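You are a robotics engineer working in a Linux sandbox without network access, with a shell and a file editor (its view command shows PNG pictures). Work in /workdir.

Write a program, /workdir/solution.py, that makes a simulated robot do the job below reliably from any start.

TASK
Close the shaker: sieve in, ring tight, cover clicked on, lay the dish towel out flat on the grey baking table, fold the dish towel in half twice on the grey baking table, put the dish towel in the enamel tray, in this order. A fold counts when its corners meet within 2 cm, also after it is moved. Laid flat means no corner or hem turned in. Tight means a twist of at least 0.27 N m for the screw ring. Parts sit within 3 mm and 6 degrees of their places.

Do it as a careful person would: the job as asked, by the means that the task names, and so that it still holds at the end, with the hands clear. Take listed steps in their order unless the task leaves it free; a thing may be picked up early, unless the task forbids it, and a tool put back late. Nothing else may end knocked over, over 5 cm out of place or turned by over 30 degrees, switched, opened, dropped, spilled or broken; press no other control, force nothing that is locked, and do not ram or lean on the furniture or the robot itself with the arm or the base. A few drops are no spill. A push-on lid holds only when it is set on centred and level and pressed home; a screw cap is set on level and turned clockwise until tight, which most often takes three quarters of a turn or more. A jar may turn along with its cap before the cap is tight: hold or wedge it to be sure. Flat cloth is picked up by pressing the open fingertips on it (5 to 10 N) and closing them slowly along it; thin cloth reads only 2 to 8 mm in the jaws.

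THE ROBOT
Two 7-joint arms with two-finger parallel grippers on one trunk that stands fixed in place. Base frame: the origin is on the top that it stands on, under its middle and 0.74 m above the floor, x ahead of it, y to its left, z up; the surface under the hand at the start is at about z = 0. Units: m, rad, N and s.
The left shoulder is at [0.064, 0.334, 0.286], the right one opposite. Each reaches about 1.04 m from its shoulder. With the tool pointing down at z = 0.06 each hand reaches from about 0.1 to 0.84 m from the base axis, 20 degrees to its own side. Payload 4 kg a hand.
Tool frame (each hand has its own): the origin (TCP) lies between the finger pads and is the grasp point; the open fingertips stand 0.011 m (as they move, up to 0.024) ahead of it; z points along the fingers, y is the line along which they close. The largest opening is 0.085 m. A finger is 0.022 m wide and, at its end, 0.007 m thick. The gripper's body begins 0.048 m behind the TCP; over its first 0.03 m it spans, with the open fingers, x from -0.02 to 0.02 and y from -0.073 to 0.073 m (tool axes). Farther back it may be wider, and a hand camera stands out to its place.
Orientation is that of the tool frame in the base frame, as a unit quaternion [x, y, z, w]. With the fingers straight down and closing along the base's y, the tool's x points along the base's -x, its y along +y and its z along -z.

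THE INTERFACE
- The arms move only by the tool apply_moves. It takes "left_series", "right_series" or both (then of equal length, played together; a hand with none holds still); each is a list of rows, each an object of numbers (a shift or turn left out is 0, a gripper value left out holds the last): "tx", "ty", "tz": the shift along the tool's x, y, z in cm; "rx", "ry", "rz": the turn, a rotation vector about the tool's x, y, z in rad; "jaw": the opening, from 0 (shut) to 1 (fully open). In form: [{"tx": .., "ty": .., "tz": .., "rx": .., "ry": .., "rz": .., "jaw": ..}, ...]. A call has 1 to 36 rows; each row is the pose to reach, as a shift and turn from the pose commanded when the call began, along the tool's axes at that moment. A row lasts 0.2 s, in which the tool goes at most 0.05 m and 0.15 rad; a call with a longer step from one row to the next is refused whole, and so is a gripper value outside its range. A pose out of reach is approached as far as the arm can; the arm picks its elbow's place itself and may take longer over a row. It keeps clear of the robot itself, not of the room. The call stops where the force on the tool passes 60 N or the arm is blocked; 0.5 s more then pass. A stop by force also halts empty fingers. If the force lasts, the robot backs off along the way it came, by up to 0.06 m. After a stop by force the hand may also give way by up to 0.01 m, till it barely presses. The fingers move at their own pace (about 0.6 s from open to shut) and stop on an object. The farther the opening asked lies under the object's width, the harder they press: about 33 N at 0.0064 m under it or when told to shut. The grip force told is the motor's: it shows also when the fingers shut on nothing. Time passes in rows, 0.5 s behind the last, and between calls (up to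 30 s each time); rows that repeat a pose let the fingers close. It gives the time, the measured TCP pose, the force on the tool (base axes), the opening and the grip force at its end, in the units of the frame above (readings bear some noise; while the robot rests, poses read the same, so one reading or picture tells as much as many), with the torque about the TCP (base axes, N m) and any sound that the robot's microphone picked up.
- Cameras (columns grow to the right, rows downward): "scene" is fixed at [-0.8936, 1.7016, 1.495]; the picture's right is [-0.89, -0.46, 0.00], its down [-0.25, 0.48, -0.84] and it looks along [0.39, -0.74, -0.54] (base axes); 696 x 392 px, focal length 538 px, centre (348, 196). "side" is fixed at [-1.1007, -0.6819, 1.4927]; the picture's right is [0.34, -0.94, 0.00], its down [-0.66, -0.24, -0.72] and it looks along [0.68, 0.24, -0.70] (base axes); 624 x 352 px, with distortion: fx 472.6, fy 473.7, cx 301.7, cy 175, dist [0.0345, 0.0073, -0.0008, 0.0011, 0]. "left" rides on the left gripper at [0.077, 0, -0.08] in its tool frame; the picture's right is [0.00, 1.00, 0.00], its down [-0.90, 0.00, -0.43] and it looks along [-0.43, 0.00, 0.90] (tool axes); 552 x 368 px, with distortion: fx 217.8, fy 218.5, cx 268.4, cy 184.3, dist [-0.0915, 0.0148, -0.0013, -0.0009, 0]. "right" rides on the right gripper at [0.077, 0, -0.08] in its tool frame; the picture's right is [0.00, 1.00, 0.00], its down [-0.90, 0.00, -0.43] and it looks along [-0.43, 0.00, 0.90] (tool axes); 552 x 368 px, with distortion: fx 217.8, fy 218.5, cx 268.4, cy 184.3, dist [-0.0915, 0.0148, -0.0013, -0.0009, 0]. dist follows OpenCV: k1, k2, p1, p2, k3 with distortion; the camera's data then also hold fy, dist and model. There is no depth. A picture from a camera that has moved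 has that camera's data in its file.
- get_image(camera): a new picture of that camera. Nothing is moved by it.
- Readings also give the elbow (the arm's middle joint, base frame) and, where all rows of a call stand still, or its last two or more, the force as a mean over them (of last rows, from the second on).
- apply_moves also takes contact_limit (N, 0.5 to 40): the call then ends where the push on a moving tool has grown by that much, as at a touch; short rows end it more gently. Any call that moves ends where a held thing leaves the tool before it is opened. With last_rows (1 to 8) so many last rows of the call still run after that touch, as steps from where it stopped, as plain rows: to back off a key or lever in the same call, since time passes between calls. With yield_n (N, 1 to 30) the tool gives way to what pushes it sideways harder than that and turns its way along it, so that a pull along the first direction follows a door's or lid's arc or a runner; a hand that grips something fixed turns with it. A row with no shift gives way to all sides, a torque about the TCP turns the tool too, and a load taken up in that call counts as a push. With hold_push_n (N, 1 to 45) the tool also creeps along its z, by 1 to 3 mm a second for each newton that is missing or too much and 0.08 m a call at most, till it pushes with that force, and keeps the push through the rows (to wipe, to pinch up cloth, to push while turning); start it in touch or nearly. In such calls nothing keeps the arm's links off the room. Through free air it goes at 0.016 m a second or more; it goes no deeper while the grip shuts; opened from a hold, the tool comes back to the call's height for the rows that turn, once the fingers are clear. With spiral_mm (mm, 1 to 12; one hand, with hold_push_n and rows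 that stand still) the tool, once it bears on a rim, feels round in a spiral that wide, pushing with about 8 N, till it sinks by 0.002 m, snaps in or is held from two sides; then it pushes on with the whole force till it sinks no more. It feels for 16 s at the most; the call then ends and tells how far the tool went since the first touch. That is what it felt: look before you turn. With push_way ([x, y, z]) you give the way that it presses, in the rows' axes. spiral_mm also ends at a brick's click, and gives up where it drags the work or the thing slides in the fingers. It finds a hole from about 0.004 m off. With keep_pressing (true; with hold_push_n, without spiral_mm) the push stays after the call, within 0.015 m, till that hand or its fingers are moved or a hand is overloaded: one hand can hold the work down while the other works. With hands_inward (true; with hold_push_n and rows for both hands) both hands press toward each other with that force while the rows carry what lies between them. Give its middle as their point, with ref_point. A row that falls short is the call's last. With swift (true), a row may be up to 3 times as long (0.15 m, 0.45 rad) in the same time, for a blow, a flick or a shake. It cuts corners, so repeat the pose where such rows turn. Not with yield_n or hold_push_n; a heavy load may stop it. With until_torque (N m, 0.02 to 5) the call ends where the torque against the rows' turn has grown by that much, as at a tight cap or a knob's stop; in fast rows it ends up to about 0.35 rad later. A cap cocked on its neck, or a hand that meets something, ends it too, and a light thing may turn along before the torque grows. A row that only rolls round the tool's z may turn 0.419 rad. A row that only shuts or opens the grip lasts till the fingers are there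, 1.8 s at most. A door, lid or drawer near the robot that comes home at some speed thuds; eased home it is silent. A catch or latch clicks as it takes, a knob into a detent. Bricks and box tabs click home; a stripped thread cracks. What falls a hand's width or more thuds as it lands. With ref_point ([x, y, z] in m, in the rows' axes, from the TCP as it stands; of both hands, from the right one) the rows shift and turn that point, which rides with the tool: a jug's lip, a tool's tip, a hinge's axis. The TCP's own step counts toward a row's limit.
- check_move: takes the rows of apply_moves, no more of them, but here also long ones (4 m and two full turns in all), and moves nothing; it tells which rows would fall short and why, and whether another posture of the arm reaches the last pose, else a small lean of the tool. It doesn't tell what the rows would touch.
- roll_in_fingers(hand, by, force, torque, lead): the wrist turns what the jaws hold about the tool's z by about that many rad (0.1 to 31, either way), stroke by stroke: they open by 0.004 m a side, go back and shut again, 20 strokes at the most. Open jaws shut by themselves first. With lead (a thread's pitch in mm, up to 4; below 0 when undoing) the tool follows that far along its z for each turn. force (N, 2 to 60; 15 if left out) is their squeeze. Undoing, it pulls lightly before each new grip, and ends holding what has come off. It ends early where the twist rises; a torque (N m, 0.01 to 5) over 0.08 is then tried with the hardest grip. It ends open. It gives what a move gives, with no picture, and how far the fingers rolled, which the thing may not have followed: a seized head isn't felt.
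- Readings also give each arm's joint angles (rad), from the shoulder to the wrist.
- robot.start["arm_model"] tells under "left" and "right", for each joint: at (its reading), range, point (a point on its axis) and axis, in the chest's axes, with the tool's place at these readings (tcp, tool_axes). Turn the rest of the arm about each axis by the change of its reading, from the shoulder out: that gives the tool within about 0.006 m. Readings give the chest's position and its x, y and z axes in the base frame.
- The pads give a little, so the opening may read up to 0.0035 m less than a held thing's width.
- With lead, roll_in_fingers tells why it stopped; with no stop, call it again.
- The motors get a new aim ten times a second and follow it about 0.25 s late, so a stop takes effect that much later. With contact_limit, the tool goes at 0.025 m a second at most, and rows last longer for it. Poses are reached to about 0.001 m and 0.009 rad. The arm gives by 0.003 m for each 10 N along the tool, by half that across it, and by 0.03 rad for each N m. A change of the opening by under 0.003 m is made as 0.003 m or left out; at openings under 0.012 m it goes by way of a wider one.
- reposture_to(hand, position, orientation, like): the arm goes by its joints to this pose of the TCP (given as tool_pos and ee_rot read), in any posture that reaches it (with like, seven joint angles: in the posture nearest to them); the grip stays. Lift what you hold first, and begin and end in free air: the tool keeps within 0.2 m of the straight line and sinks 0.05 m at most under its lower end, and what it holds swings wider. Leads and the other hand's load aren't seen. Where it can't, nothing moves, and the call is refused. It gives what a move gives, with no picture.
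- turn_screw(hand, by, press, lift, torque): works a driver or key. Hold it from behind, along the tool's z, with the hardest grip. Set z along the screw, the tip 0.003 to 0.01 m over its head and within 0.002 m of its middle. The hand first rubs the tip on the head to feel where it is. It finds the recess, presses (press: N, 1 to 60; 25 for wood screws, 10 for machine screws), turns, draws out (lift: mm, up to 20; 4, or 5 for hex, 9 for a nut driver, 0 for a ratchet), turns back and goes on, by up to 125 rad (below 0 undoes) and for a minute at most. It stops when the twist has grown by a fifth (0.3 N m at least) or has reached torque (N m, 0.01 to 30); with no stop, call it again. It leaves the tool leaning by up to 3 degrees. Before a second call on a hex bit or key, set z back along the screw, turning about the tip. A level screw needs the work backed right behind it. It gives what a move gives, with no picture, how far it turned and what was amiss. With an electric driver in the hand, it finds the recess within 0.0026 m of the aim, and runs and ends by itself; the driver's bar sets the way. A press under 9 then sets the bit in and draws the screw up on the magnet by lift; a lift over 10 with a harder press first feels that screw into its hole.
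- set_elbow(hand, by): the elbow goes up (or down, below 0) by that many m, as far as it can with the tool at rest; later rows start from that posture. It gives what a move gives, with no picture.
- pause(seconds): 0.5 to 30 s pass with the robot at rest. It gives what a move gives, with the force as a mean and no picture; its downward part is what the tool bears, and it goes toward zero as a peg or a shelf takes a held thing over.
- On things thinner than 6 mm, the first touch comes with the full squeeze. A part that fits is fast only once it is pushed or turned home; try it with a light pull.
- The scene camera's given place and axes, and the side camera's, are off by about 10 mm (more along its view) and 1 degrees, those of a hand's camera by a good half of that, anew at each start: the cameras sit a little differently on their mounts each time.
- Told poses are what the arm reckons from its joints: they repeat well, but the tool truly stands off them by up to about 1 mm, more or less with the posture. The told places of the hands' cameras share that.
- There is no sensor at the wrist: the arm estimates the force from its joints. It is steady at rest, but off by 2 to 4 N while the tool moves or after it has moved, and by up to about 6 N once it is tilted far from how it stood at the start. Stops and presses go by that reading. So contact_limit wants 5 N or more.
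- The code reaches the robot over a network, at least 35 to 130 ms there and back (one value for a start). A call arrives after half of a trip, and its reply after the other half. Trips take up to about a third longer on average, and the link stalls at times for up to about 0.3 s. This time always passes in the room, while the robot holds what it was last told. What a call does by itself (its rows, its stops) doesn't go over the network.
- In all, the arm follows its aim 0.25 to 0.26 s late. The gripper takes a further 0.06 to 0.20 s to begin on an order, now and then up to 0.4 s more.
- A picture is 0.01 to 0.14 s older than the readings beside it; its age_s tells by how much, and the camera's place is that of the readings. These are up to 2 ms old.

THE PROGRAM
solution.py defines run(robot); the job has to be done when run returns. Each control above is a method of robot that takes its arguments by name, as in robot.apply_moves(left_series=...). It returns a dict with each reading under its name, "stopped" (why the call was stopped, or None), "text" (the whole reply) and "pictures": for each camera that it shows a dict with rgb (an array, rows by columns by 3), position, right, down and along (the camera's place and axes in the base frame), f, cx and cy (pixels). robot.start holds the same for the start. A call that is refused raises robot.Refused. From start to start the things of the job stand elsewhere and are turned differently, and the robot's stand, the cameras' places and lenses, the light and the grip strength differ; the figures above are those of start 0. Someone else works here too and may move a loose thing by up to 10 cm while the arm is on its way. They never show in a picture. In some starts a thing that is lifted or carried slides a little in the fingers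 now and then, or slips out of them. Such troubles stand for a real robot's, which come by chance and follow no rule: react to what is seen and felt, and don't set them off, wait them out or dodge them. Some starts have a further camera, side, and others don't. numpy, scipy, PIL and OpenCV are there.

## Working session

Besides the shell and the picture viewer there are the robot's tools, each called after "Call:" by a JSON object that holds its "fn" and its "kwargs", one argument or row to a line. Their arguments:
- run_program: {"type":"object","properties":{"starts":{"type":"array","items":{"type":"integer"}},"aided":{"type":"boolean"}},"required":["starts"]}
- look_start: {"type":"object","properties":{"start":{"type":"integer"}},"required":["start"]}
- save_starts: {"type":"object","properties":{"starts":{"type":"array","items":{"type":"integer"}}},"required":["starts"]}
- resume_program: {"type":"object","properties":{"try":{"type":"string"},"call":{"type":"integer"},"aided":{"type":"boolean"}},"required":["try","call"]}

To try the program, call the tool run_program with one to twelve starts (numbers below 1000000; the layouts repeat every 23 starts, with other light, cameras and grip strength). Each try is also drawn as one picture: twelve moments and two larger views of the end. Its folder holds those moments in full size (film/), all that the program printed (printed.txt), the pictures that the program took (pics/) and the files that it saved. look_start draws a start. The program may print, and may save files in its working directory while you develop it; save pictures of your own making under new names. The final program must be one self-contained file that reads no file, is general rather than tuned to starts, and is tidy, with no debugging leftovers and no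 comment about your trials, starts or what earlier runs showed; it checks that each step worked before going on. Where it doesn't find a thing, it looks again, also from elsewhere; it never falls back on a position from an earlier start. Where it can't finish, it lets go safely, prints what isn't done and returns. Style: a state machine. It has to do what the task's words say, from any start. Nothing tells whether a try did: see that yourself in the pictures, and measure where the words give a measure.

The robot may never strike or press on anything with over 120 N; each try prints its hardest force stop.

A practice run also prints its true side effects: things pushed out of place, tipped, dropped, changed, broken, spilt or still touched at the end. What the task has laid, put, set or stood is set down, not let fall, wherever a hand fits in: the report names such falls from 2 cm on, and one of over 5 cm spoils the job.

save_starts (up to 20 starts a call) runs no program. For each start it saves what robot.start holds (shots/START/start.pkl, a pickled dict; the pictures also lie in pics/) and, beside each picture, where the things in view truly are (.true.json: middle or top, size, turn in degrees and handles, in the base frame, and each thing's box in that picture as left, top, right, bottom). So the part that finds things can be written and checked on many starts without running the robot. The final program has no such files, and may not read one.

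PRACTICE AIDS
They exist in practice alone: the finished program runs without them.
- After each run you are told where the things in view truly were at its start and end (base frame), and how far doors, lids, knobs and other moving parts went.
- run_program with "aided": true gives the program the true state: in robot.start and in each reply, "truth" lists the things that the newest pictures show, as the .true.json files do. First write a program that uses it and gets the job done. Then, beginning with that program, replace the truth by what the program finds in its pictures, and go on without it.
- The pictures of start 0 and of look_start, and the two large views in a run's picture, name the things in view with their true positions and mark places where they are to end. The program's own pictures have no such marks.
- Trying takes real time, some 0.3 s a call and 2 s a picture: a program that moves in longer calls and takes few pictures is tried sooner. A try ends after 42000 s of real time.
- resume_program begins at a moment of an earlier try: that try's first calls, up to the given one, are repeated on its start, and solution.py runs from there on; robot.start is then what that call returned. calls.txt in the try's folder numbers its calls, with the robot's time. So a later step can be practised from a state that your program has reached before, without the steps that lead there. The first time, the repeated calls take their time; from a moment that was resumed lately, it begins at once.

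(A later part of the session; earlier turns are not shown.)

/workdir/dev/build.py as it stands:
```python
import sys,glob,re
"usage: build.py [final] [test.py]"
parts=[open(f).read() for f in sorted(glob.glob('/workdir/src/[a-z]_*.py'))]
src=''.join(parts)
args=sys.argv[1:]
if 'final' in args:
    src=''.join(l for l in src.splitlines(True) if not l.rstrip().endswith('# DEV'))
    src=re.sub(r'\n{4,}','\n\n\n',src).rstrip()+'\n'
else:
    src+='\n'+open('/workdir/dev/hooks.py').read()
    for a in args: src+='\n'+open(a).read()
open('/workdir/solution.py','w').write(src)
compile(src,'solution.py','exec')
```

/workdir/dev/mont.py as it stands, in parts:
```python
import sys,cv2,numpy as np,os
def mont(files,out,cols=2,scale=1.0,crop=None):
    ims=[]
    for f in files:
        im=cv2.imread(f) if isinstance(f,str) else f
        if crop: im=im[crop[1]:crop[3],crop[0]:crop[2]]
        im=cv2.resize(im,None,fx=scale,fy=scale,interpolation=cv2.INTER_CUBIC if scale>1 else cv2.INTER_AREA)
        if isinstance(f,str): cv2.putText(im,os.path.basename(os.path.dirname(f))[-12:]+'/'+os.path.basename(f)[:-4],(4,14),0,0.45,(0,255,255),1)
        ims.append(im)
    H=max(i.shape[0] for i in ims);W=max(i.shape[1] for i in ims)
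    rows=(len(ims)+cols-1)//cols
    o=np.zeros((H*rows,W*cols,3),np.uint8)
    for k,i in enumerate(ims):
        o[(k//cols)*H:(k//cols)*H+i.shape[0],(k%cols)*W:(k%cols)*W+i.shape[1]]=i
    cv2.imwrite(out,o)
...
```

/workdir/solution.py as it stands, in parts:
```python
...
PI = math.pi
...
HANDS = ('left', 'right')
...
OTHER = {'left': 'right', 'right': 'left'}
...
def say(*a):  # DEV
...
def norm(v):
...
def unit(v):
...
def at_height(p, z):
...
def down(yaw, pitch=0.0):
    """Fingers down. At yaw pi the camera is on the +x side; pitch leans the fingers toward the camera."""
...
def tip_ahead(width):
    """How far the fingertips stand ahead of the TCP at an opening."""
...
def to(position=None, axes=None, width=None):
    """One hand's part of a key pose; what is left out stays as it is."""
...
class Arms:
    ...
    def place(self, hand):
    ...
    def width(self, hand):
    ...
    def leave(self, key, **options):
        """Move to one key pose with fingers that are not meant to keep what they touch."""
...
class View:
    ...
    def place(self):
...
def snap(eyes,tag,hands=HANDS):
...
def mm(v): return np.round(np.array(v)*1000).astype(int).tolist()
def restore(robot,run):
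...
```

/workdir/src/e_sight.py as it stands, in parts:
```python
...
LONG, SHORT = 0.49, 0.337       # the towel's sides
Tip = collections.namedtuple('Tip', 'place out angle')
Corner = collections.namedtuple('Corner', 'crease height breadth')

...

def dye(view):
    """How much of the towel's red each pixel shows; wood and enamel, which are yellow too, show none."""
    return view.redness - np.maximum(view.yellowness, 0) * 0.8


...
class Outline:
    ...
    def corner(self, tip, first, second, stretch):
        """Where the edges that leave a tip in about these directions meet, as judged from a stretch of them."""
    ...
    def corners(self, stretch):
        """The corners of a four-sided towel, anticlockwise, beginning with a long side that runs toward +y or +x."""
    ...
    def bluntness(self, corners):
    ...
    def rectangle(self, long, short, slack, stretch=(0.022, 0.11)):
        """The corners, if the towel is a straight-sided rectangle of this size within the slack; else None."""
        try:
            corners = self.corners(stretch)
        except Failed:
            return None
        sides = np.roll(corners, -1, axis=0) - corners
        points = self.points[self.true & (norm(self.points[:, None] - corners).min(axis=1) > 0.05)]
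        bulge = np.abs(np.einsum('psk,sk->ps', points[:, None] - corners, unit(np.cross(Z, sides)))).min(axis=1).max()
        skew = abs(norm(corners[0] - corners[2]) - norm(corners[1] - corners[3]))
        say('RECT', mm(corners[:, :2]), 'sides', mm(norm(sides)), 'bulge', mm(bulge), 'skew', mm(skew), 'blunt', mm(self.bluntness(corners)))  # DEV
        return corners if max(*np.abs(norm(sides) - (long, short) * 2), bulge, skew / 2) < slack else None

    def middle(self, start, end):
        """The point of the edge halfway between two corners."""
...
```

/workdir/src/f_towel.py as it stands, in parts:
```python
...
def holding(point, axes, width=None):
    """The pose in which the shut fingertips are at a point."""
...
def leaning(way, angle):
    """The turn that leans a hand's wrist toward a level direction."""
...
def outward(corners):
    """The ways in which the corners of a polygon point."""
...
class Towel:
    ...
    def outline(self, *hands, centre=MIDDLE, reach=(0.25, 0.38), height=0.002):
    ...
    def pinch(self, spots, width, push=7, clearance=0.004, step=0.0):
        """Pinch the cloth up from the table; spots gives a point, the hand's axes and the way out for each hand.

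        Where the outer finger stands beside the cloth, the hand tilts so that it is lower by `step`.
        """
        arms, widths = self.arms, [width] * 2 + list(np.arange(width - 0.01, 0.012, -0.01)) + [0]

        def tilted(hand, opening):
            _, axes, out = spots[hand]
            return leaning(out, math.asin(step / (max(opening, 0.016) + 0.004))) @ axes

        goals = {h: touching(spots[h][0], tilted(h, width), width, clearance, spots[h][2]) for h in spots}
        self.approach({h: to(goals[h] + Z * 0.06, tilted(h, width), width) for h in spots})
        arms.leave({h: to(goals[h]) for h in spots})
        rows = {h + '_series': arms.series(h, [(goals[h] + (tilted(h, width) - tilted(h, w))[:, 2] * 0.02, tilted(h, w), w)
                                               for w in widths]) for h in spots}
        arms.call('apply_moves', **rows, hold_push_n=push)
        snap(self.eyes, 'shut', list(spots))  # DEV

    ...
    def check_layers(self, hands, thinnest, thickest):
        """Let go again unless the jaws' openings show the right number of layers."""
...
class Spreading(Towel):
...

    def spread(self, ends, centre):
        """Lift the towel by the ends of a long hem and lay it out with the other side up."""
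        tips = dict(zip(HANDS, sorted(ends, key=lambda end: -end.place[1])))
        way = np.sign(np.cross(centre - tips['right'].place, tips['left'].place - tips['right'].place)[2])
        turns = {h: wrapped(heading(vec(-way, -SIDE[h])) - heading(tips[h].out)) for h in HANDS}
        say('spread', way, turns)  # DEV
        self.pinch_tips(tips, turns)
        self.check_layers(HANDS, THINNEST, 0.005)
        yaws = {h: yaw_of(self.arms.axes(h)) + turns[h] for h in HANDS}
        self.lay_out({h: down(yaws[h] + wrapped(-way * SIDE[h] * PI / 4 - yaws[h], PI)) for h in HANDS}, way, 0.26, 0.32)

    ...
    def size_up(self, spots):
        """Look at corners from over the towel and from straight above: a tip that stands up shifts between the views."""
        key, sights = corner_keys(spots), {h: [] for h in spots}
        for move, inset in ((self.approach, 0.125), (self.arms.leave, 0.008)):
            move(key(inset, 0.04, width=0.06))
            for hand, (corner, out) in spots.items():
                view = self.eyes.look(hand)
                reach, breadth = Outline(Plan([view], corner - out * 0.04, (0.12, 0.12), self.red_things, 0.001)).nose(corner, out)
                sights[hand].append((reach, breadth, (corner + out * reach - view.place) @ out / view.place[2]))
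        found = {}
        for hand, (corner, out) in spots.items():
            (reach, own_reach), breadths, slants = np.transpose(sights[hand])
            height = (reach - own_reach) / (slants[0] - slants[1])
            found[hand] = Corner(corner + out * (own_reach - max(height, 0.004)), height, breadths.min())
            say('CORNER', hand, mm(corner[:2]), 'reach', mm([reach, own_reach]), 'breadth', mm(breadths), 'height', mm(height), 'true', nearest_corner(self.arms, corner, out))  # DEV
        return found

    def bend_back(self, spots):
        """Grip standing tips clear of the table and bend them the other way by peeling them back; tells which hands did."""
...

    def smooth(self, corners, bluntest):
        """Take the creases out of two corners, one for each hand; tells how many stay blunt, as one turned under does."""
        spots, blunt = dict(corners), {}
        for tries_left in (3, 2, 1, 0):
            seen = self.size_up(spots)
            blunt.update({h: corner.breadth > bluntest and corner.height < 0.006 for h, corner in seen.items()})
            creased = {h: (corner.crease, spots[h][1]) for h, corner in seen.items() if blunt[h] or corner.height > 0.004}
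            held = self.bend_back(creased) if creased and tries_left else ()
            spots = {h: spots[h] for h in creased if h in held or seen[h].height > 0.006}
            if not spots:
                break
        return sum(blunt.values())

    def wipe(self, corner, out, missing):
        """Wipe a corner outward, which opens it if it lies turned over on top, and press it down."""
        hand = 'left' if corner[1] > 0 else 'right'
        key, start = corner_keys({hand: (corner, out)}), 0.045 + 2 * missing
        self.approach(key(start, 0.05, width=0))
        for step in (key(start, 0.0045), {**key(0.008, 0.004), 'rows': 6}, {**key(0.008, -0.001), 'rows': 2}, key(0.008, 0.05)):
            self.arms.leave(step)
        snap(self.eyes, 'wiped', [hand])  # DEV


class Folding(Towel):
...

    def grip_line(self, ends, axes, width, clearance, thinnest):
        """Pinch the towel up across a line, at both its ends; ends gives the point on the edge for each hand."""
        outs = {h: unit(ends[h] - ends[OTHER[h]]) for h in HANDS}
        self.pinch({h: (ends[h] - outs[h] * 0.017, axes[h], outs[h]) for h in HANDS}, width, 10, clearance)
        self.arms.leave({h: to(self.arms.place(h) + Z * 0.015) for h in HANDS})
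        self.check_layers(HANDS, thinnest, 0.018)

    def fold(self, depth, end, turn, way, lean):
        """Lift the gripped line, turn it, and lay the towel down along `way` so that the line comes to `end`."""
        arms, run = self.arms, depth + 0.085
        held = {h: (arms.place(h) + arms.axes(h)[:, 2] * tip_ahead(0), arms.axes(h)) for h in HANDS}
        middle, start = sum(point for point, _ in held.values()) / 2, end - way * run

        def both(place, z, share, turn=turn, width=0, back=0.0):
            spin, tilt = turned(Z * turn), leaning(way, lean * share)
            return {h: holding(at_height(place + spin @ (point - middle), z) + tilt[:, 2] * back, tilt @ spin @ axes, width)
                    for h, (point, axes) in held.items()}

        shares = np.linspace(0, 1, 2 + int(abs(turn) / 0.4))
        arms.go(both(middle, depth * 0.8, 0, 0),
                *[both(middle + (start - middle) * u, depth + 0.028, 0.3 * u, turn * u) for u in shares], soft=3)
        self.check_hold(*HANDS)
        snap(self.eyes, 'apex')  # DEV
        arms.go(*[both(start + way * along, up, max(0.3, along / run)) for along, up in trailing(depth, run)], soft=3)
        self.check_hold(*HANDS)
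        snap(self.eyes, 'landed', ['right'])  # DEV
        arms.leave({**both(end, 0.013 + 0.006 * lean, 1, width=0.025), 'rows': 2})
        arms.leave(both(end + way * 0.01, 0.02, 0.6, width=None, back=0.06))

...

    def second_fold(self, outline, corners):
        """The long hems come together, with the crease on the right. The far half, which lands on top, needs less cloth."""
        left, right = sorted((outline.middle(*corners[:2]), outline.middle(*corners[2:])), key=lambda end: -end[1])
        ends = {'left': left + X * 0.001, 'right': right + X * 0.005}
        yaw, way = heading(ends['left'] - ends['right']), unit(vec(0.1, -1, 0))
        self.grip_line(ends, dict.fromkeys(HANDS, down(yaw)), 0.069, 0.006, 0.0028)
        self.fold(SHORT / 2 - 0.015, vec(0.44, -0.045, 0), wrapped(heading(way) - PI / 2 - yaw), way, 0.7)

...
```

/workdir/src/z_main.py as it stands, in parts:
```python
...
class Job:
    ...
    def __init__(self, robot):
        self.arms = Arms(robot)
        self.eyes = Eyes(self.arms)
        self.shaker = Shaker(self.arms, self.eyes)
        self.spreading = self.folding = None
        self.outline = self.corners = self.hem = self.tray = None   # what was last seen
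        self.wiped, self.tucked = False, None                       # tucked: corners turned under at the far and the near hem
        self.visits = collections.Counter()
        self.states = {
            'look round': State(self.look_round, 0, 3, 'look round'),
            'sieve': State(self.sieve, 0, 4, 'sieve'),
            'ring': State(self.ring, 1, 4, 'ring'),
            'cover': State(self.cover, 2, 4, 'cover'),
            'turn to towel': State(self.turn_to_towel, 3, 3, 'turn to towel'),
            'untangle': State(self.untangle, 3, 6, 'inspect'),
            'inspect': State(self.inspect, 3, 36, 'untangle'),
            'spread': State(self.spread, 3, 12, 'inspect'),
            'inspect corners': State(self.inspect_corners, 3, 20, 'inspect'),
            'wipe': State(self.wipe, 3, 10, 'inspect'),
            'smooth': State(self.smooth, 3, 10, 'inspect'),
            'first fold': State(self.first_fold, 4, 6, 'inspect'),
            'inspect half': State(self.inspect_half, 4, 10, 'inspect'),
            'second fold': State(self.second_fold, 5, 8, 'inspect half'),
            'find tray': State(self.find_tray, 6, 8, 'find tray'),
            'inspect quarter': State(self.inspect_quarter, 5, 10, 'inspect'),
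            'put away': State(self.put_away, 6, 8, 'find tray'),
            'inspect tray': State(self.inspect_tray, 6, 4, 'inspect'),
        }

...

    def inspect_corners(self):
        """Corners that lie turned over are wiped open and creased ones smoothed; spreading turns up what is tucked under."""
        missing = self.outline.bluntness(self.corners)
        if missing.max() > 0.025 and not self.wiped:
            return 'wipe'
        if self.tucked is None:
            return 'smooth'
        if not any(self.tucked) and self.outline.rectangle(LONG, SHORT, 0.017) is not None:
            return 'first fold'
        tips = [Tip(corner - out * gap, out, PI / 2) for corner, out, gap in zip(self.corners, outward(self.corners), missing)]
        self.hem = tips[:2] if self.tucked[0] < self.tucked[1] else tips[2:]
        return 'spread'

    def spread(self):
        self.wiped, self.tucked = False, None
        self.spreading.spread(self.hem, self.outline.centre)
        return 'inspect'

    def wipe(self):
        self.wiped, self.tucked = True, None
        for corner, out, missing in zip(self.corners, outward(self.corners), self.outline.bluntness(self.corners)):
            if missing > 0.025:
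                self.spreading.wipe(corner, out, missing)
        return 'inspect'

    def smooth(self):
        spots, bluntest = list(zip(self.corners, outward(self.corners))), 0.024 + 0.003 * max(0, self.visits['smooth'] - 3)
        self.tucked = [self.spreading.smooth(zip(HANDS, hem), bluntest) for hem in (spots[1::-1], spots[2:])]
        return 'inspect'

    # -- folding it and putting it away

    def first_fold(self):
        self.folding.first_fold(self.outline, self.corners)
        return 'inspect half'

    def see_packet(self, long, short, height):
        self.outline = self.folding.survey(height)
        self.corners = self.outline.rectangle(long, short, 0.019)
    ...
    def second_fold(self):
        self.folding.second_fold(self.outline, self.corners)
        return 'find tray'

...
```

View /tmp/m.png

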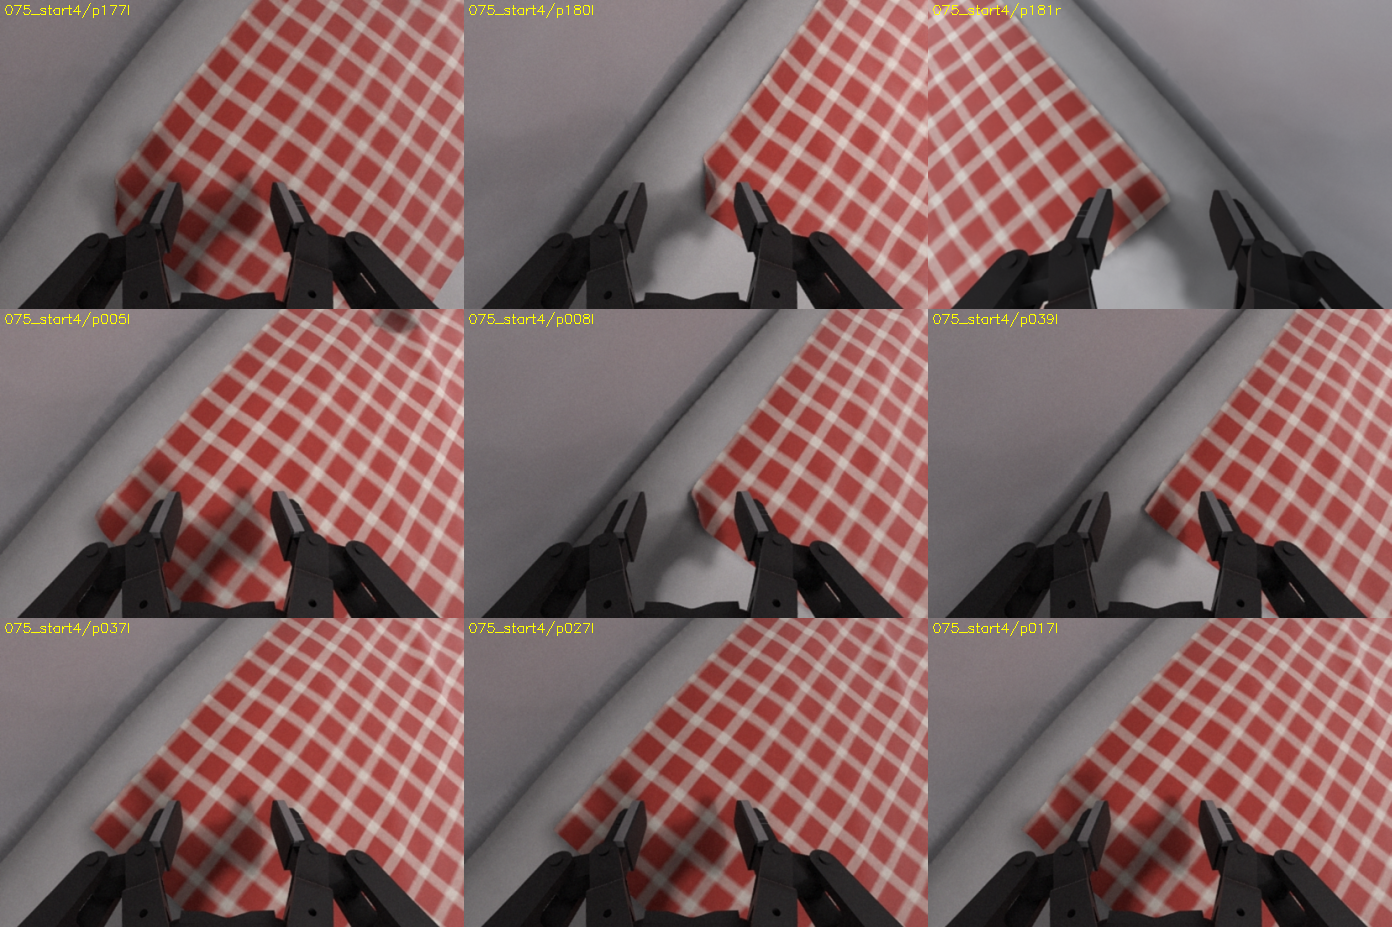

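```bash
cd /workdir && cp -r src /tmp/src_075 && python3 - <<'E'
import re
def sub(f,a,b):
    s=open(f).read(); assert a in s,(f,a); open(f,'w').write(s.replace(a,b,1))
sub('src/e_sight.py',"Corner = collections.namedtuple('Corner', 'crease height breadth')","Corner = collections.namedtuple('Corner', 'crease height lack')")
sub('src/e_sight.py','''def dye(view):''','''def skew(corners):
    """How far a four-sided shape leans: the shift of its second end, toward the robot, against the first."""
    sides = np.roll(corners, -1, axis=0) - corners
    return (sides[0] - sides[2]) @ unit(sides[1] - sides[3]) / 2


def dye(view):''')
sub('src/e_sight.py','''        skew = abs(norm(corners[0] - corners[2]) - norm(corners[1] - corners[3]))
''','')
sub('src/e_sight.py',"'skew', mm(skew),","'skew', mm(skew(corners)),")
sub('src/e_sight.py',"bulge, skew / 2) < slack","bulge, abs(skew(corners)) / 2) < slack")
f='src/f_towel.py'
sub(f,"found[hand] = Corner(corner + out * (own_reach - max(height, 0.004)), height, breadths.min())","found[hand] = Corner(corner + out * (own_reach - max(height, 0.004)), height, max(breadths.min() / 2, -own_reach))")
s=open(f).read()
a=s.index("    def smooth(self"); b=s.index("    def wipe(self")
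s=s[:a]+'''    def smooth(self, corners, most):
        """Take the creases out of two corners, one for each hand, if they stand up or lack more than `most`."""
        spots, seen = dict(corners), {}
        for tries_left in (3, 2, 1, 0):
            seen.update(self.size_up(spots))
            creased = {h: (seen[h].crease, out) for h, (_, out) in spots.items() if seen[h].lack > most or seen[h].height > 0.0045}
            held = self.bend_back(creased) if creased and tries_left else ()
            spots = {h: spots[h] for h in creased if h in held or seen[h].height > 0.006}
            if not spots:
                break
        return seen

'''+s[b:]
a=s.index("    def grip_line(self"); b=s.index("    def fold(self")
s=s[:a]+'''    def sharpen(self, hands):
        """A ridge with a flat top props the jaws open and lets its inner layer drop: squeeze it askew till it folds."""
        arms = self.arms
        held = {h: (arms.place(h) + arms.axes(h)[:, 2] * tip_ahead(arms.width(h)), arms.axes(h)) for h in hands}

        def key(width, lean):
            height = 0.004 + (width / 2 + 0.007) * abs(math.sin(lean))
            return {h: holding(at_height(point, height), leaning(axes[:, 1], lean) @ axes, width)
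                    for h, (point, axes) in held.items() if h in hands}

        for lean in (0.5, -0.5, 0.65, -0.65):
            arms.leave(key(0, 0))
            hands = [h for h in hands if arms.width(h) > 0.008]
            say('SHARPEN', lean, hands)  # DEV
            if not hands:
                return
            for step in (key(0.032, 0), key(0.032, lean), {**key(0.012, lean), 'rows': 2}, {**key(0, lean), 'rows': 3}):
                arms.leave(step)
        arms.leave(key(0, 0))

    def grip_line(self, ends, axes, width, clearance, thinnest):
        """Pinch the towel up across a line, at both its ends; ends gives the point on the edge for each hand."""
        outs = {h: unit(ends[h] - ends[OTHER[h]]) for h in HANDS}
        self.pinch({h: (ends[h] - outs[h] * 0.017, axes[h], outs[h]) for h in HANDS}, width, 10, clearance)
        propped = [h for h in HANDS if self.arms.width(h) > 0.008]
        if propped:
            self.sharpen(propped)
            snap(self.eyes, 'sharp')  # DEV
        self.check_layers(HANDS, thinnest, 0.008)

'''+s[b:]
s=s.replace('''    def second_fold(self, outline, corners):
        """The long hems come together, with the crease on the right. The far half, which lands on top, needs less cloth."""
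        left, right = sorted((outline.middle(*corners[:2]), outline.middle(*corners[2:])), key=lambda end: -end[1])
        ends = {'left': left + X * 0.001, 'right': right + X * 0.005}
''','''    def second_fold(self, outline, corners, skew):
        """The long hems come together, with the crease on the right. A skew towel's upper layer lies off the middle."""
        left, right = sorted((outline.middle(*corners[:2]), outline.middle(*corners[2:])), key=lambda end: -end[1])
        ends = {'left': left + X * 0.001, 'right': right + X * (0.002 + 0.35 * skew)}
''')
s=s.replace("arms, widths = self.arms, [width] * 2 +","arms, widths = self.arms, [width] * 3 +")
open(f,'w').write(s)
f='src/z_main.py'
s=open(f).read()
a=s.index("    def inspect_corners(self"); b=s.index("    def spread(self")
s=s[:a]+'''    def inspect_corners(self):
        """Corners that lie turned over are wiped open and creased ones smoothed; spreading turns up what is tucked under.

        Spreading also mirrors the towel's skew. The folds make up for a skew one way, and add to it the other way.
        """
        missing, self.skew = self.outline.bluntness(self.corners), skew(self.corners)
        if missing.max() > 0.025 and not self.wiped:
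            return 'wipe'
        if -0.002 - self.patience() < self.skew < 0.018 + self.patience():
            if self.flaws is None:
                return 'smooth'
            if not self.flaws.any() and self.outline.rectangle(LONG, SHORT, 0.017) is not None:
                return 'first fold'
        tips = [Tip(corner - out * gap, out, PI / 2) for corner, out, gap in zip(self.corners, outward(self.corners), missing)]
        lacks = missing if self.flaws is None else missing + self.flaws
        self.hem = tips[:2] if lacks[:2].sum() < lacks[2:].sum() else tips[2:]
        return 'spread'

    def patience(self):
        """The longer the work takes, the more is let pass."""
        return 0.0015 * max(0, self.visits['spread'] - 4)

'''+s[b:]
a=s.index("    def smooth(self"); b=s.index("    # -- folding it")
s=s[:a]+'''    def smooth(self):
        """The far right corner will end on top of the others, where nothing holds it down."""
        spots, most = list(zip(self.corners, outward(self.corners))), 0.0125 + self.patience()
        far, near = (self.spreading.smooth(zip(HANDS, hem), most) for hem in (spots[1::-1], spots[2:]))
        self.flaws = np.array([corner.lack > most for corner in (far['right'], far['left'], near['left'], near['right'])])
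        self.flaws[0] |= far['right'].height > most / 2
        return 'inspect'

'''+s[b:]
s=s.replace("self.wiped, self.tucked = False, None                       # tucked: corners turned under at the far and the near hem","self.wiped, self.flaws, self.skew = False, None, 0.0        # flaws: which corners could not be smoothed")
s=s.replace("self.tucked","self.flaws").replace("self.folding.second_fold(self.outline, self.corners)","self.folding.second_fold(self.outline, self.corners, self.skew)")
open(f,'w').write(s)
E
cat > dev/t.py <<'E'
def run(robot):
    job=restore(robot,'068_start4'); job.until=600; job.flaws=np.zeros(4,bool); job.stop=('second fold','untangle','spread'); job.run('inspect')
    f,arms=job.folding,job.arms; outline,corners=job.outline,job.corners
    left, right = sorted((outline.middle(*corners[:2]), outline.middle(*corners[2:])), key=lambda end: -end[1])
    job.skew=-0.003
    job.stop=('untangle','spread','first fold'); job.run('second fold')
E
python3 dev/build.py dev/t.py && python3 -c "import ast;ast.parse(open('solution.py').read())"
```

```text
(no output)
```

Call:
{"fn": "resume_program", "kwargs": {
  "try": "068_start4",
  "call": 256,
  "aided": true
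}}

```text
start 4: the program crashed; ended at 505 s after 20 calls; force stops 0; side effects: none; picture: runs/076_start4/film.png
truly, at the start (base frame, m): sieve top middle [0.263, 0.23, 0.018], turned -85.0 degrees; screw ring middle [0.047, 0.229, 0.02], turned -90.0 degrees; dust cover middle [0.08, 0.115, 0.019], turned -90.0 degrees; dish towel middle [0.194, -0.237, 0.025], its own corners [[0.267, -0.345, 0.001], [0.157, -0.23, 0.001], [0.082, -0.209, 0.013], [0.257, -0.311, 0.041]], 16% lying open; grey baking table top [0.33, -0.23, 0.0], turned 90.0 degrees; towel tray top [0.133, -0.55, 0.004], turned -100.0 degrees; enamel tray middle [0.133, -0.55, 0.014], turned -100.0 degrees
truly, at the end (base frame, m): screw ring middle [0.196, 0.125, 0.094], turned 45.0 degrees; dust cover middle [0.196, 0.125, 0.108], turned -121.0 degrees; dish towel middle [0.51, -0.148, 0.006], its own corners [[0.682, -0.225, 0.001], [0.538, 0.069, 0.022], [0.289, -0.154, 0.001], [0.355, -0.224, 0.012]], 54% lying open; grey baking table top [0.33, -0.23, 0.0], turned 90.0 degrees; towel tray top [0.133, -0.55, 0.004], turned -100.0 degrees; shaker can middle [0.196, 0.125, 0.055], turned -103.0 degrees; small drying board middle [0.136, 0.161, 0.006], turned -90.0 degrees
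truly, parts that move: pink mailer left inner wall turns from 90 (shut) to 0 (open) degrees: 0 at the start, 0 to 0 on the way, 0 at the end; pink mailer left outer wall turns from 90 (shut) to 0 (open) degrees: 0 at the start, 0 to 0 on the way, 0 at the end; pink mailer left front ear turns from 90 (shut) to 0 (open) degrees: -0 at the start, -0 to -0 on the way, -0 at the end; pink mailer back wall turns from 90 (shut) to 0 (open) degrees: -0 at the start, -0 to -0 on the way, -0 at the end; pink mailer right lid wing turns from 90 (shut) to 0 (open) degrees: 0 at the start, 0 to 0 on the way, 0 at the end; pink mailer lid turns from 90 (shut) to 0 (open) degrees: -0 at the start, -0 to -0 on the way, -0 at the end; pink mailer right outer wall turns from 90 (shut) to 0 (open) degrees: -0 at the start, -0 to -0 on the way, -0 at the end; pink mailer right wall top turns from 90 (shut) to 0 (open) degrees: 0 at the start, 0 to 0 on the way, 0 at the end
first fold: stopped in row 3 (left hand): the held thing left the tool; the commanded pose is now the measured one
Traceback (most recent call last):
  File "solution.py", line 1999, in run
    left, right = sorted((outline.middle(*corners[:2]), outline.middle(*corners[2:])), key=lambda end: -end[1])
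                                          ~~~~~~~^^^^
TypeError: 'NoneType' object is not subscriptable
```

```bash
cd /workdir; grep -v " pic " runs/076_start4/log.txt | cut -c1-200 | head -90
```

```text
STATE inspect call 0 t 470.3
1 apply t=472.6(6) l [0.4895, 0.1799, 0.28] F[-0.5, 0.5, 0.7] w0.0851 g0 r [0.4904, -0.18, 0.2803] F[-1.2, 0.5, -0.1] w0.0851 g0
GAPS survey (688 -239 1) (671 234 22) (338 245 1) (359 -235 12) 01:473 32:480 03:329 12:333 02:597 13:563 0.99
RECT [[684, -243], [681, 244], [336, 238], [352, -241]] sides [487, 344, 479, 332] bulge 6 skew 7 blunt [6, 10, 4, 8]
STATE inspect corners call 3 t 472.6
RECT [[683, -234], [680, 247], [336, 240], [352, -243]] sides [481, 345, 483, 331] bulge 7 skew -2 blunt [2, 12, 5, 9]
STATE first fold call 3 t 472.6
4 apply t=476.7(8) l [0.5994, 0.0007, 0.0855] F[0.0, 1.3, 1.7] w0.0464 g0 r [0.362, -0.0017, 0.0845] F[-0.5, -0.6, 0.6] w0.0464 g0
5 apply t=477.7(2) l [0.6582, 0.0004, 0.0854] F[-0.1, 0.3, 0.7] w0.0464 g0 r [0.3627, -0.0014, 0.0858] F[-0.9, -0.8, 0.1] w0.0464 g0
6 apply t=479.5(7) l [0.6565, 0.0001, 0.027] F[1.5, -1.3, 1.9] w0.0464 g0 r [0.364, -0.0015, 0.0265] F[-0.6, -0.1, 0.4] w0.0464 g0
7 apply t=487.1(67) l [0.6647, -0.0002, 0.0273] F[-0.3, 0.5, 12.0] w0.0072 g5 r [0.3645, -0.0005, 0.0264] F[-1.0, -1.6, 8.4] w0.0029 g29
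GAPS shut (695 -222 1) (677 215 22) (344 229 1) (363 -216 12) 01:437 32:445 03:332 12:333 02:571 13:533 0.91
10 apply t=488.7(11) l [0.6628, 0.0007, 0.0997] F[-0.8, 0.7, 1.1] w0.0000 g23 r [0.3646, -0.0009, 0.1041] F[0.2, -1.2, 0.1] w0.0024 g28
    | stopped in row 3 (left hand): the held thing left the tool; the commanded pose is now the measured one
FAILED first fold stopped in row 3 (left hand): the held thing left the tool; the commanded pose is now the measured one
11 apply t=490.7(16) l [0.6636, 0.0013, 0.0999] F[-0.8, 0.5, 0.8] w0.0400 g0 r [0.3646, -0.0009, 0.1038] F[0.2, -1.2, 0.1] w0.0024 g28
12 apply t=491.7(8) l [0.5995, 0.0018, 0.0996] F[-0.8, 0.0, 2.2] w0.0400 g0
13 apply t=495.5(31) l [0.4698, 0.4499, 0.2514] F[-1.5, -1.3, 0.3] w0.0851 g0
14 apply t=497.9(26) r [0.4696, -0.2803, 0.0898] F[-1.5, 0.0, -0.4] w0.0024 g28
15 apply t=498.9(10) r [0.4701, -0.2796, 0.0406] F[0.0, -0.2, 0.3] w0.0024 g28
16 apply t=500.3(13) r [0.4699, -0.28, 0.0403] F[0.0, -0.3, -0.2] w0.0403 g0
17 apply t=501.3(8) r [0.4696, -0.2803, 0.1006] F[-1.6, 0.9, -0.3] w0.0403 g0
STATE inspect call 17 t 501.3
18 apply t=504.7(9) l [0.4891, 0.1804, 0.2799] F[1.1, -1.2, -1.2] w0.0851 g0 r [0.4909, -0.1793, 0.2799] F[-1.9, 0.7, 0.4] w0.0851 g0
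GAPS survey (682 -225 1) (538 69 22) (289 -154 1) (355 -224 12) 01:328 32:96 03:327 12:334 02:399 13:345 0.54
RECT [[477, -334], [786, -140], [524, 72], [288, -151]] sides [365, 336, 325, 263] bulge 65 skew -68 blunt [23, 107, 12, 6]
STATE untangle call 20 t 504.7
```

```bash
cd /workdir && ls runs/076_start4 | grep shut; ls runs/075_start4 | grep shut | head -2; ls runs/068_start9 | grep -E "p(29|46|57).*shut"; ls runs/068_start8 | grep -E "p(28|51|52).*shut"; grep -v " pic " runs/068_start9/log.txt | grep -A9 "^462 " | cut -c1-170; grep -v " pic " runs/068_start8/log.txt | grep -A5 "^280 " | cut -c1-170; python3 dev/mont.py /tmp/m.png 2 1.2 runs/076_start4/p008lshut.png runs/075_start4/p063lshut.png runs/068_start9/p464lshut.png runs/068_start9/p292lshut.png
```

```text
p008lshut.png
p009rshut.png
p063lshut.png
p064rshut.png
p292lshut.png
p293rshut.png
p464lshut.png
p465rshut.png
p571lshut.png
p572rshut.png
p282lshut.png
p283rshut.png
p519lshut.png
p520rshut.png
462 apply t=831.6(3) l [0.6461, -0.0055, 0.0266] F[-3.0, 0.8, 0.6] w0.0456 g0 r [0.3529, -0.0031, 0.0251] F[-1.1, 0.5, 0.6] w0.0464 g0
463 apply t=839.1(51) l [0.6501, -0.0092, 0.0276] F[-3.1, -1.4, 9.5] w0.0051 g4 r [0.3551, -0.001, 0.0272] F[1.3, 0.3, 8.2] w0.0025 g40
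GAPS shut (332 -221 14) (334 226 1) (675 218 1) (664 -228 10) 01:447 32:446 03:332 12:341 02:557 13:561 0.91
466 apply t=840.7(9) l [0.6491, -0.0068, 0.1218] F[-3.2, 1.3, -1.1] w0.0000 g32 r [0.3538, -0.0016, 0.1258] F[-0.7, 0.4, 0.0] w0.0021 g40
    | stopped in row 4 (left hand): the held thing left the tool; the commanded pose is now the measured one
FAILED first fold stopped in row 4 (left hand): the held thing left the tool; the commanded pose is now the measured one
467 apply t=841.9(8) l [0.6495, -0.0071, 0.1214] F[-2.8, 1.8, -1.1] w0.0401 g0 r [0.3538, -0.0016, 0.1258] F[-0.8, 0.8, -0.3] w0.0021 g40
468 apply t=843.0(6) l [0.5997, -0.0065, 0.1226] F[-1.3, 0.7, 0.2] w0.0401 g0
469 apply t=846.8(28) l [0.4704, 0.4504, 0.2492] F[-1.8, -1.0, -0.1] w0.0851 g0
470 apply t=849.2(22) r [0.4697, -0.2803, 0.0903] F[-1.1, 1.5, 0.5] w0.0021 g40
280 apply t=496.9(3) l [0.6315, 0.0037, 0.0254] F[-1.4, -1.1, 5.2] w0.0465 g0 r [0.3359, 0.0027, 0.0236] F[-0.8, -1.4, 3.4] w0.0465 g0
281 apply t=504.4(67) l [0.6361, 0.0021, 0.0277] F[-1.2, 1.1, 10.1] w0.0053 g4 r [0.3361, 0.0032, 0.0262] F[-0.7, -0.6, 10.1] w0.0025 g34
GAPS shut (311 -221 1) (321 222 1) (659 230 1) (648 -222 11) 01:443 32:452 03:337 12:338 02:569 13:551 0.92
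284 apply t=509.0(41) l [0.6055, -0.1859, 0.275] F[-2.0, 0.1, 0.5] w0.0025 g35 r [0.307, -0.1832, 0.2815] F[-2.9, -0.7, 1.3] w0.0025 g34
GAPS apex (276 -194 29) (288 -190 33) (623 -174 19) (614 -194 21) 01:13 32:22 03:338 12:335 02:347 13:326 0.07
287 apply t=512.8(42) l [0.6078, 0.1416, 0.0308] F[-0.9, -1.5, -0.2] w0.0025 g34 r [0.3063, 0.1441, 0.031] F[-1.5, -1.2, 3.5] w0.0025 g34
```

View /tmp/m.png

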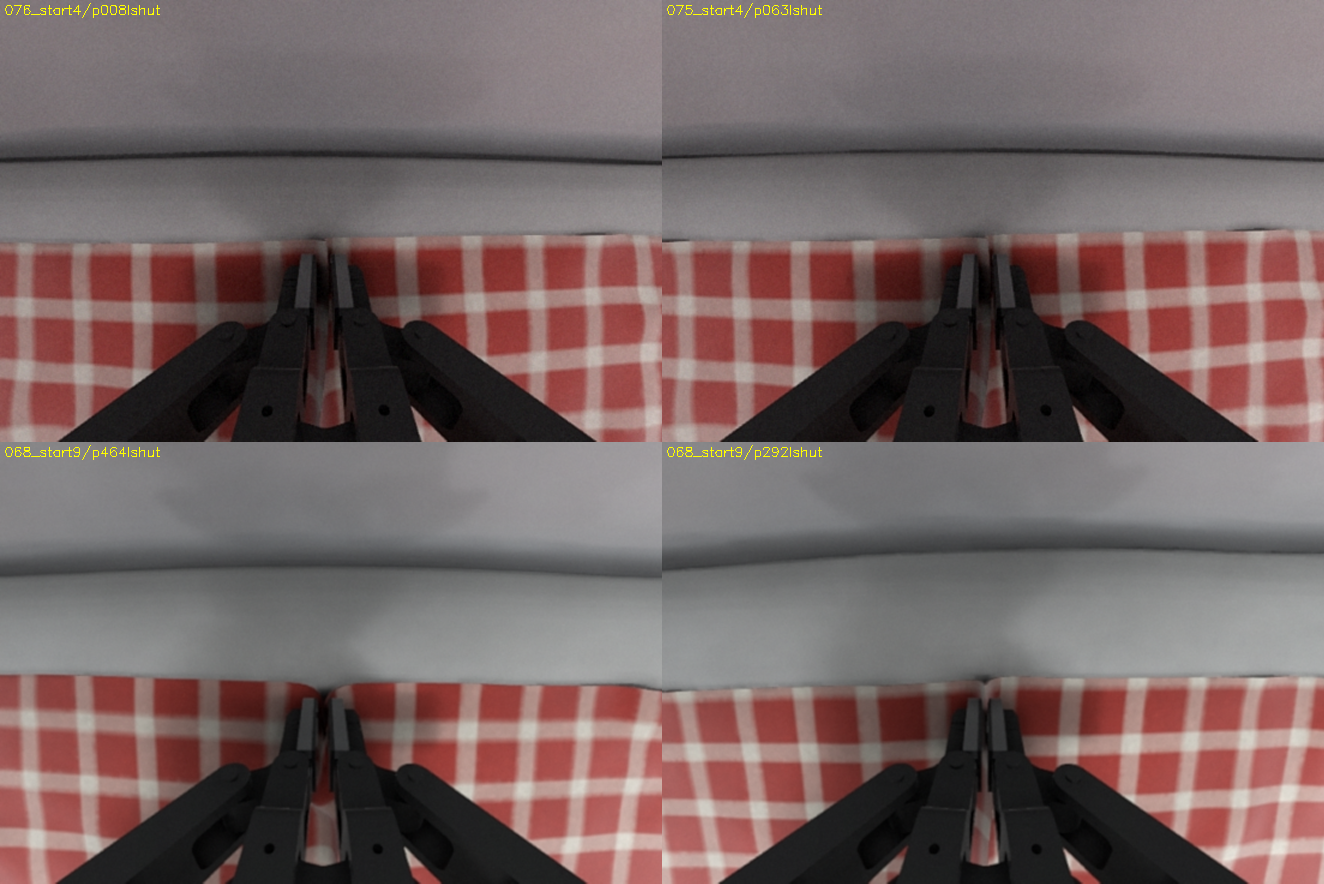

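```bash
cd /workdir && python3 - <<'E'
f='src/f_towel.py'
s=open(f).read()
a=s.index("    def sharpen(self"); b=s.index("    def fold(self")
s=s[:a]+'''    def sharpen(self):
        """A ridge with a flat top props the jaws open and lets its inner layer drop: squeeze it askew till it folds."""
        arms, held = self.arms, self.fingertips()

        def key(width, lean, rows=1):
            rise = Z * (width / 2 + 0.007) * abs(math.sin(lean))
            return {'rows': rows, **{h: holding(point + rise, leaning(axes[:, 1], lean) @ axes, width)
                                     for h, (point, axes) in held.items()}}

        for lean in (0.5, -0.5, 0.65, -0.65):
            held = {h: held[h] for h in held if arms.width(h) > 0.008}
            if not held:
                return
            for step in (key(0.032, 0), key(0.032, lean), key(0.012, lean, 2), key(0, lean, 3), key(0, 0)):
                arms.leave(step)
            snap(self.eyes, 'sharp', list(held))  # DEV

    def fingertips(self):
        return {h: (self.arms.place(h) + self.arms.axes(h)[:, 2] * tip_ahead(0), self.arms.axes(h)) for h in HANDS}

    def grip_line(self, ends, axes, width, clearance, thinnest):
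        """Pinch the towel up across a line, at both its ends; ends gives the point on the edge for each hand."""
        outs = {h: unit(ends[h] - ends[OTHER[h]]) for h in HANDS}
        self.pinch({h: (ends[h] - outs[h] * 0.017, axes[h], outs[h]) for h in HANDS}, width, 10, clearance)
        self.arms.leave({**{h: to(self.arms.place(h) + Z * 0.009, width=0) for h in HANDS}, 'rows': 4})
        self.sharpen()
        self.check_layers(HANDS, thinnest, 0.008)

'''+s[b:]
s=s.replace('''        arms, run = self.arms, depth + 0.085
        held = {h: (arms.place(h) + arms.axes(h)[:, 2] * tip_ahead(0), arms.axes(h)) for h in HANDS}
''','''        arms, run, held = self.arms, depth + 0.085, self.fingertips()
''')
open(f,'w').write(s)
E
cat > dev/t.py <<'E'
def run(robot):
    job=restore(robot,'068_start4'); job.until=600; job.flaws=np.zeros(4,bool); job.stop=('second fold','untangle','spread'); job.run('inspect')
    if job.visits['second fold']:
        job.skew=-0.003
        job.stop=('untangle','spread','first fold'); job.run('second fold')
E
python3 dev/build.py dev/t.py && python3 -c "import ast;ast.parse(open('solution.py').read())"
```

```text
(no output)
```

Call:
{"fn": "resume_program", "kwargs": {
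  "try": "068_start4",
  "call": 256,
  "aided": true
}}

```text
start 4: the program ran to its end; ended at 553 s after 49 calls; force stops 0; side effects: none; picture: runs/077_start4/film.png
truly, at the start (base frame, m): sieve top middle [0.263, 0.23, 0.018], turned -85.0 degrees; screw ring middle [0.047, 0.229, 0.02], turned -90.0 degrees; dust cover middle [0.08, 0.115, 0.019], turned -90.0 degrees; dish towel middle [0.194, -0.237, 0.025], its own corners [[0.267, -0.345, 0.001], [0.157, -0.23, 0.001], [0.082, -0.209, 0.013], [0.257, -0.311, 0.041]], 16% lying open; grey baking table top [0.33, -0.23, 0.0], turned 90.0 degrees; towel tray top [0.133, -0.55, 0.004], turned -100.0 degrees; enamel tray middle [0.133, -0.55, 0.014], turned -100.0 degrees
truly, at the end (base frame, m): screw ring middle [0.196, 0.125, 0.094], turned 45.0 degrees; dust cover middle [0.196, 0.125, 0.108], turned -121.0 degrees; dish towel middle [0.429, 0.016, 0.005], its own corners [[0.522, 0.126, 0.002], [0.518, 0.127, 0.002], [0.531, 0.122, 0.001], [0.535, 0.07, 0.001]], 27% lying open; grey baking table top [0.33, -0.23, 0.0], turned 90.0 degrees; towel tray top [0.133, -0.55, 0.004], turned -100.0 degrees; shaker can middle [0.196, 0.125, 0.055], turned -103.0 degrees; small drying board middle [0.136, 0.161, 0.006], turned -90.0 degrees
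truly, parts that move: pink mailer left inner wall turns from 90 (shut) to 0 (open) degrees: 0 at the start, 0 to 0 on the way, 0 at the end; pink mailer left outer wall turns from 90 (shut) to 0 (open) degrees: 0 at the start, 0 to 0 on the way, 0 at the end; pink mailer left front ear turns from 90 (shut) to 0 (open) degrees: -0 at the start, -0 to -0 on the way, -0 at the end; pink mailer back wall turns from 90 (shut) to 0 (open) degrees: -0 at the start, -0 to -0 on the way, -0 at the end; pink mailer lid turns from 90 (shut) to 0 (open) degrees: -0 at the start, -0 to -0 on the way, -0 at the end; pink mailer front wall turns from 90 (shut) to 0 (open) degrees: 0 at the start, 0 to 0 on the way, 0 at the end
inspect quarter: the corners do not meet
```

```bash
cd /workdir; grep -v " pic " runs/077_start4/log.txt | cut -c1-200 | tail -n +8 | head -90
```

```text
4 apply t=477.6(10) l [0.5994, 0.0002, 0.0857] F[-0.3, -0.3, 1.0] w0.0464 g0 r [0.3623, -0.0005, 0.0857] F[-0.4, -0.7, 1.0] w0.0464 g0
5 apply t=478.6(3) l [0.6576, 0.0009, 0.086] F[0.4, -2.0, 1.1] w0.0464 g0 r [0.3628, -0.0014, 0.0858] F[-0.4, -0.6, 1.0] w0.0464 g0
6 apply t=479.6(4) l [0.6582, 0.0002, 0.0273] F[-0.9, 0.3, 1.2] w0.0464 g0 r [0.3641, -0.0019, 0.0265] F[-0.8, -1.4, 0.5] w0.0464 g0
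7 apply t=487.2(69) l [0.6637, -0.0006, 0.0273] F[0.3, 0.0, 9.7] w0.0067 g4 r [0.365, -0.0001, 0.0266] F[-1.3, -1.2, 10.9] w0.0024 g35
GAPS shut (694 -222 1) (679 214 22) (344 230 1) (363 -215 12) 01:436 32:445 03:331 12:336 02:571 13:532 0.91
10 apply t=489.4(24) l [0.6606, 0.0006, 0.0278] F[-0.5, -0.6, 1.5] w0.0024 g35 r [0.3651, -0.0007, 0.0307] F[-0.4, -0.4, 0.2] w0.0019 g35
11 apply t=492.7(32) l [0.5978, -0.1837, 0.2828] F[0.4, -1.6, 2.1] w0.0024 g35 r [0.3024, -0.1836, 0.2839] F[-0.4, -0.6, 0.2] w0.0019 g36
GAPS apex (625 -204 30) (607 -158 40) (276 -179 31) (299 -206 43) 01:50 32:37 03:326 12:331 02:349 13:311 0.07
14 apply t=496.4(43) l [0.5963, 0.1424, 0.0314] F[-2.6, -1.4, 2.6] w0.0024 g35 r [0.3026, 0.142, 0.0292] F[0.8, -1.5, 0.5] w0.0019 g36
GAPS landed (627 -101 1) (620 -103 1) (276 -98 1) (296 -91 14) 01:7 32:24 03:331 12:344 02:351 13:324 0.51
16 apply t=497.5(15) l [0.598, 0.142, 0.0339] F[-2.2, -1.2, 1.9] w0.0253 g0 r [0.3025, 0.1425, 0.0356] F[1.5, -1.4, -0.7] w0.0253 g0
17 apply t=498.6(14) l [0.5976, 0.1665, 0.0966] F[0.6, 0.5, 1.0] w0.0253 g0 r [0.302, 0.1688, 0.0971] F[1.4, -1.2, -0.2] w0.0253 g0
STATE inspect half call 17 t 498.6
18 apply t=502.2(18) l [0.4909, 0.1798, 0.28] F[1.2, 0.3, -0.1] w0.0848 g0 r [0.4914, -0.1796, 0.2795] F[-1.6, 0.7, 0.2] w0.0851 g0
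GAPS survey (627 -101 1) (620 -103 1) (276 -98 1) (296 -91 14) 01:7 32:24 03:331 12:344 02:351 13:324 0.52
RECT [[275, -100], [620, -103], [622, 140], [280, 140]] sides [345, 243, 342, 240] bulge 5 skew 3 blunt [6, 2, 1, 4]
STATE second fold call 20 t 502.2
STATE second fold call 20 t 502.2
21 apply t=506.2(6) l [0.4708, 0.1498, 0.2801] F[1.3, 0.7, 1.4] w0.0688 g0
22 apply t=509.6(7) l [0.4513, 0.12, 0.0814] F[0.4, 1.3, 1.0] w0.0688 g0 r [0.447, -0.0838, 0.0819] F[-0.5, 0.8, 0.7] w0.0691 g0
23 apply t=510.6(3) l [0.4526, 0.1197, 0.021] F[-1.5, 1.2, -0.2] w0.0688 g0 r [0.4492, -0.0847, 0.0214] F[-1.7, 0.0, 0.5] w0.0691 g0
24 apply t=519.4(114) l [0.4521, 0.1195, 0.026] F[-2.1, -0.7, 10.9] w0.0040 g14 r [0.4496, -0.0823, 0.0268] F[-2.2, 1.5, 10.0] w0.0120 g34
GAPS shut (602 -95 1) (598 -97 1) (302 -95 1) (323 -88 14) 01:4 32:25 03:279 12:296 02:300 13:275 0.42
27 apply t=521.5(29) l [0.451, 0.1203, 0.0304] F[-2.0, -0.1, 1.1] w0.0040 g13 r [0.4484, -0.0841, 0.0311] F[-0.8, 1.1, 0.3] w0.0115 g33
28 apply t=522.7(16) r [0.4484, -0.084, 0.0311] F[-0.7, 0.9, 0.1] w0.0317 g0
29 apply t=524.5(23) r [0.4369, -0.0832, 0.039] F[-0.6, -1.1, 0.8] w0.0317 g0
30 apply t=525.5(16) r [0.4371, -0.0852, 0.0345] F[-0.2, -0.8, 1.3] w0.0141 g7
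31 apply t=527.3(26) r [0.4371, -0.0835, 0.0317] F[-0.4, -0.6, 2.0] w0.0109 g33
32 apply t=529.1(28) r [0.4487, -0.0837, 0.0316] F[-0.8, 2.0, 2.8] w0.0077 g21
GAPS sharp (606 -89 1) (602 -91 1) (298 -92 1) (323 -89 13) 01:4 32:27 03:283 12:304 02:308 13:279 0.43
34 apply t=534.2(64) l [0.3143, 0.1769, 0.205] F[1.0, 0.7, -0.6] w0.0040 g13 r [0.5179, 0.1977, 0.2042] F[-0.9, 0.6, -1.2] w0.0045 g9
GAPS apex (510 219 17) (504 196 19) (522 198 19) (523 183 57) 01:23 32:40 03:55 12:18 02:24 13:44 0.06
37 apply t=537.5(33) l [0.3399, -0.0722, 0.0328] F[0.0, 1.3, -1.1] w0.0040 g14 r [0.5442, -0.0499, 0.0315] F[-3.0, 3.7, 1.0] w0.0045 g9
GAPS landed (522 126 2) (519 127 2) (531 122 1) (535 69 1) 01:3 32:53 03:58 12:13 02:9 13:60 0.26
39 apply t=538.6(9) l [0.3404, -0.0711, 0.0361] F[0.2, 0.1, -0.3] w0.0248 g0 r [0.5431, -0.0498, 0.0353] F[-2.8, 3.7, -0.2] w0.0253 g0
40 apply t=540.2(9) l [0.3431, -0.0989, 0.0965] F[1.4, 0.7, -2.0] w0.0248 g0 r [0.5465, -0.0782, 0.0972] F[-3.1, 1.4, -0.2] w0.0253 g0
STATE find tray call 40 t 540.2
41 apply t=544.4(6) l [0.4897, 0.1809, 0.2791] F[1.0, -0.7, 0.2] w0.0851 g0 r [0.2009, -0.6307, 0.3114] F[-0.7, 1.0, -0.7] w0.0851 g0
TRAY [0.137, -0.551, 0.0] -10 0.7382
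STATE inspect quarter call 42 t 544.4
43 apply t=549.1(7) l [0.4899, 0.1799, 0.2796] F[0.9, -1.1, 0.3] w0.0851 g0 r [0.4924, -0.1804, 0.2808] F[-1.8, 0.1, 0.6] w0.0851 g0
GAPS survey (522 126 2) (518 127 2) (531 122 1) (535 70 1) 01:4 32:52 03:57 12:13 02:9 13:59 0.27
RECT [[323, -83], [562, -59], [529, 120], [285, 60]] sides [240, 183, 251, 149] bulge 12 skew -11 blunt [11, 2, 1, 4]
FAILED inspect quarter the corners do not meet
46 apply t=551.0(2) l [0.4899, 0.1799, 0.2795] F[0.9, -1.0, 0.2] w0.0397 g0 r [0.4923, -0.1809, 0.2809] F[-2.2, 0.6, 0.6] w0.0403 g0
STATE inspect call 46 t 551.0
47 apply t=552.3(2) l [0.4897, 0.1795, 0.2801] F[0.3, 0.5, 0.6] w0.0851 g0 r [0.4908, -0.1801, 0.2799] F[-1.8, 0.2, 0.7] w0.0848 g0
GAPS survey (522 126 2) (518 127 2) (531 122 1) (535 70 1) 01:4 32:52 03:57 12:13 02:9 13:59 0.27
RECT [[319, -90], [575, -63], [541, 133], [273, 74]] sides [257, 199, 275, 170] bulge 13 skew -15 blunt [19, 16, 20, 18]
STATE untangle call 49 t 552.3
```

```bash
cd /workdir; ls runs/077_start4 | grep png | tr '\n' ' '; python3 dev/mont.py /tmp/m.png 2 1.2 runs/077_start4/p026rshut.png runs/077_start4/p033rsharp.png runs/077_start4/p036rapex.png runs/077_start4/p045r.png
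```

```text
film.png p002l.png p003map.png p003r.png p008lshut.png p009rshut.png p012lapex.png p013rapex.png p015rlanded.png p019l.png p020map.png p020r.png p025lshut.png p026rshut.png p033rsharp.png p035lapex.png p036rapex.png p038rlanded.png p042r.png p044l.png p045map.png p045r.png p048l.png p049map.png p049r.png 
```

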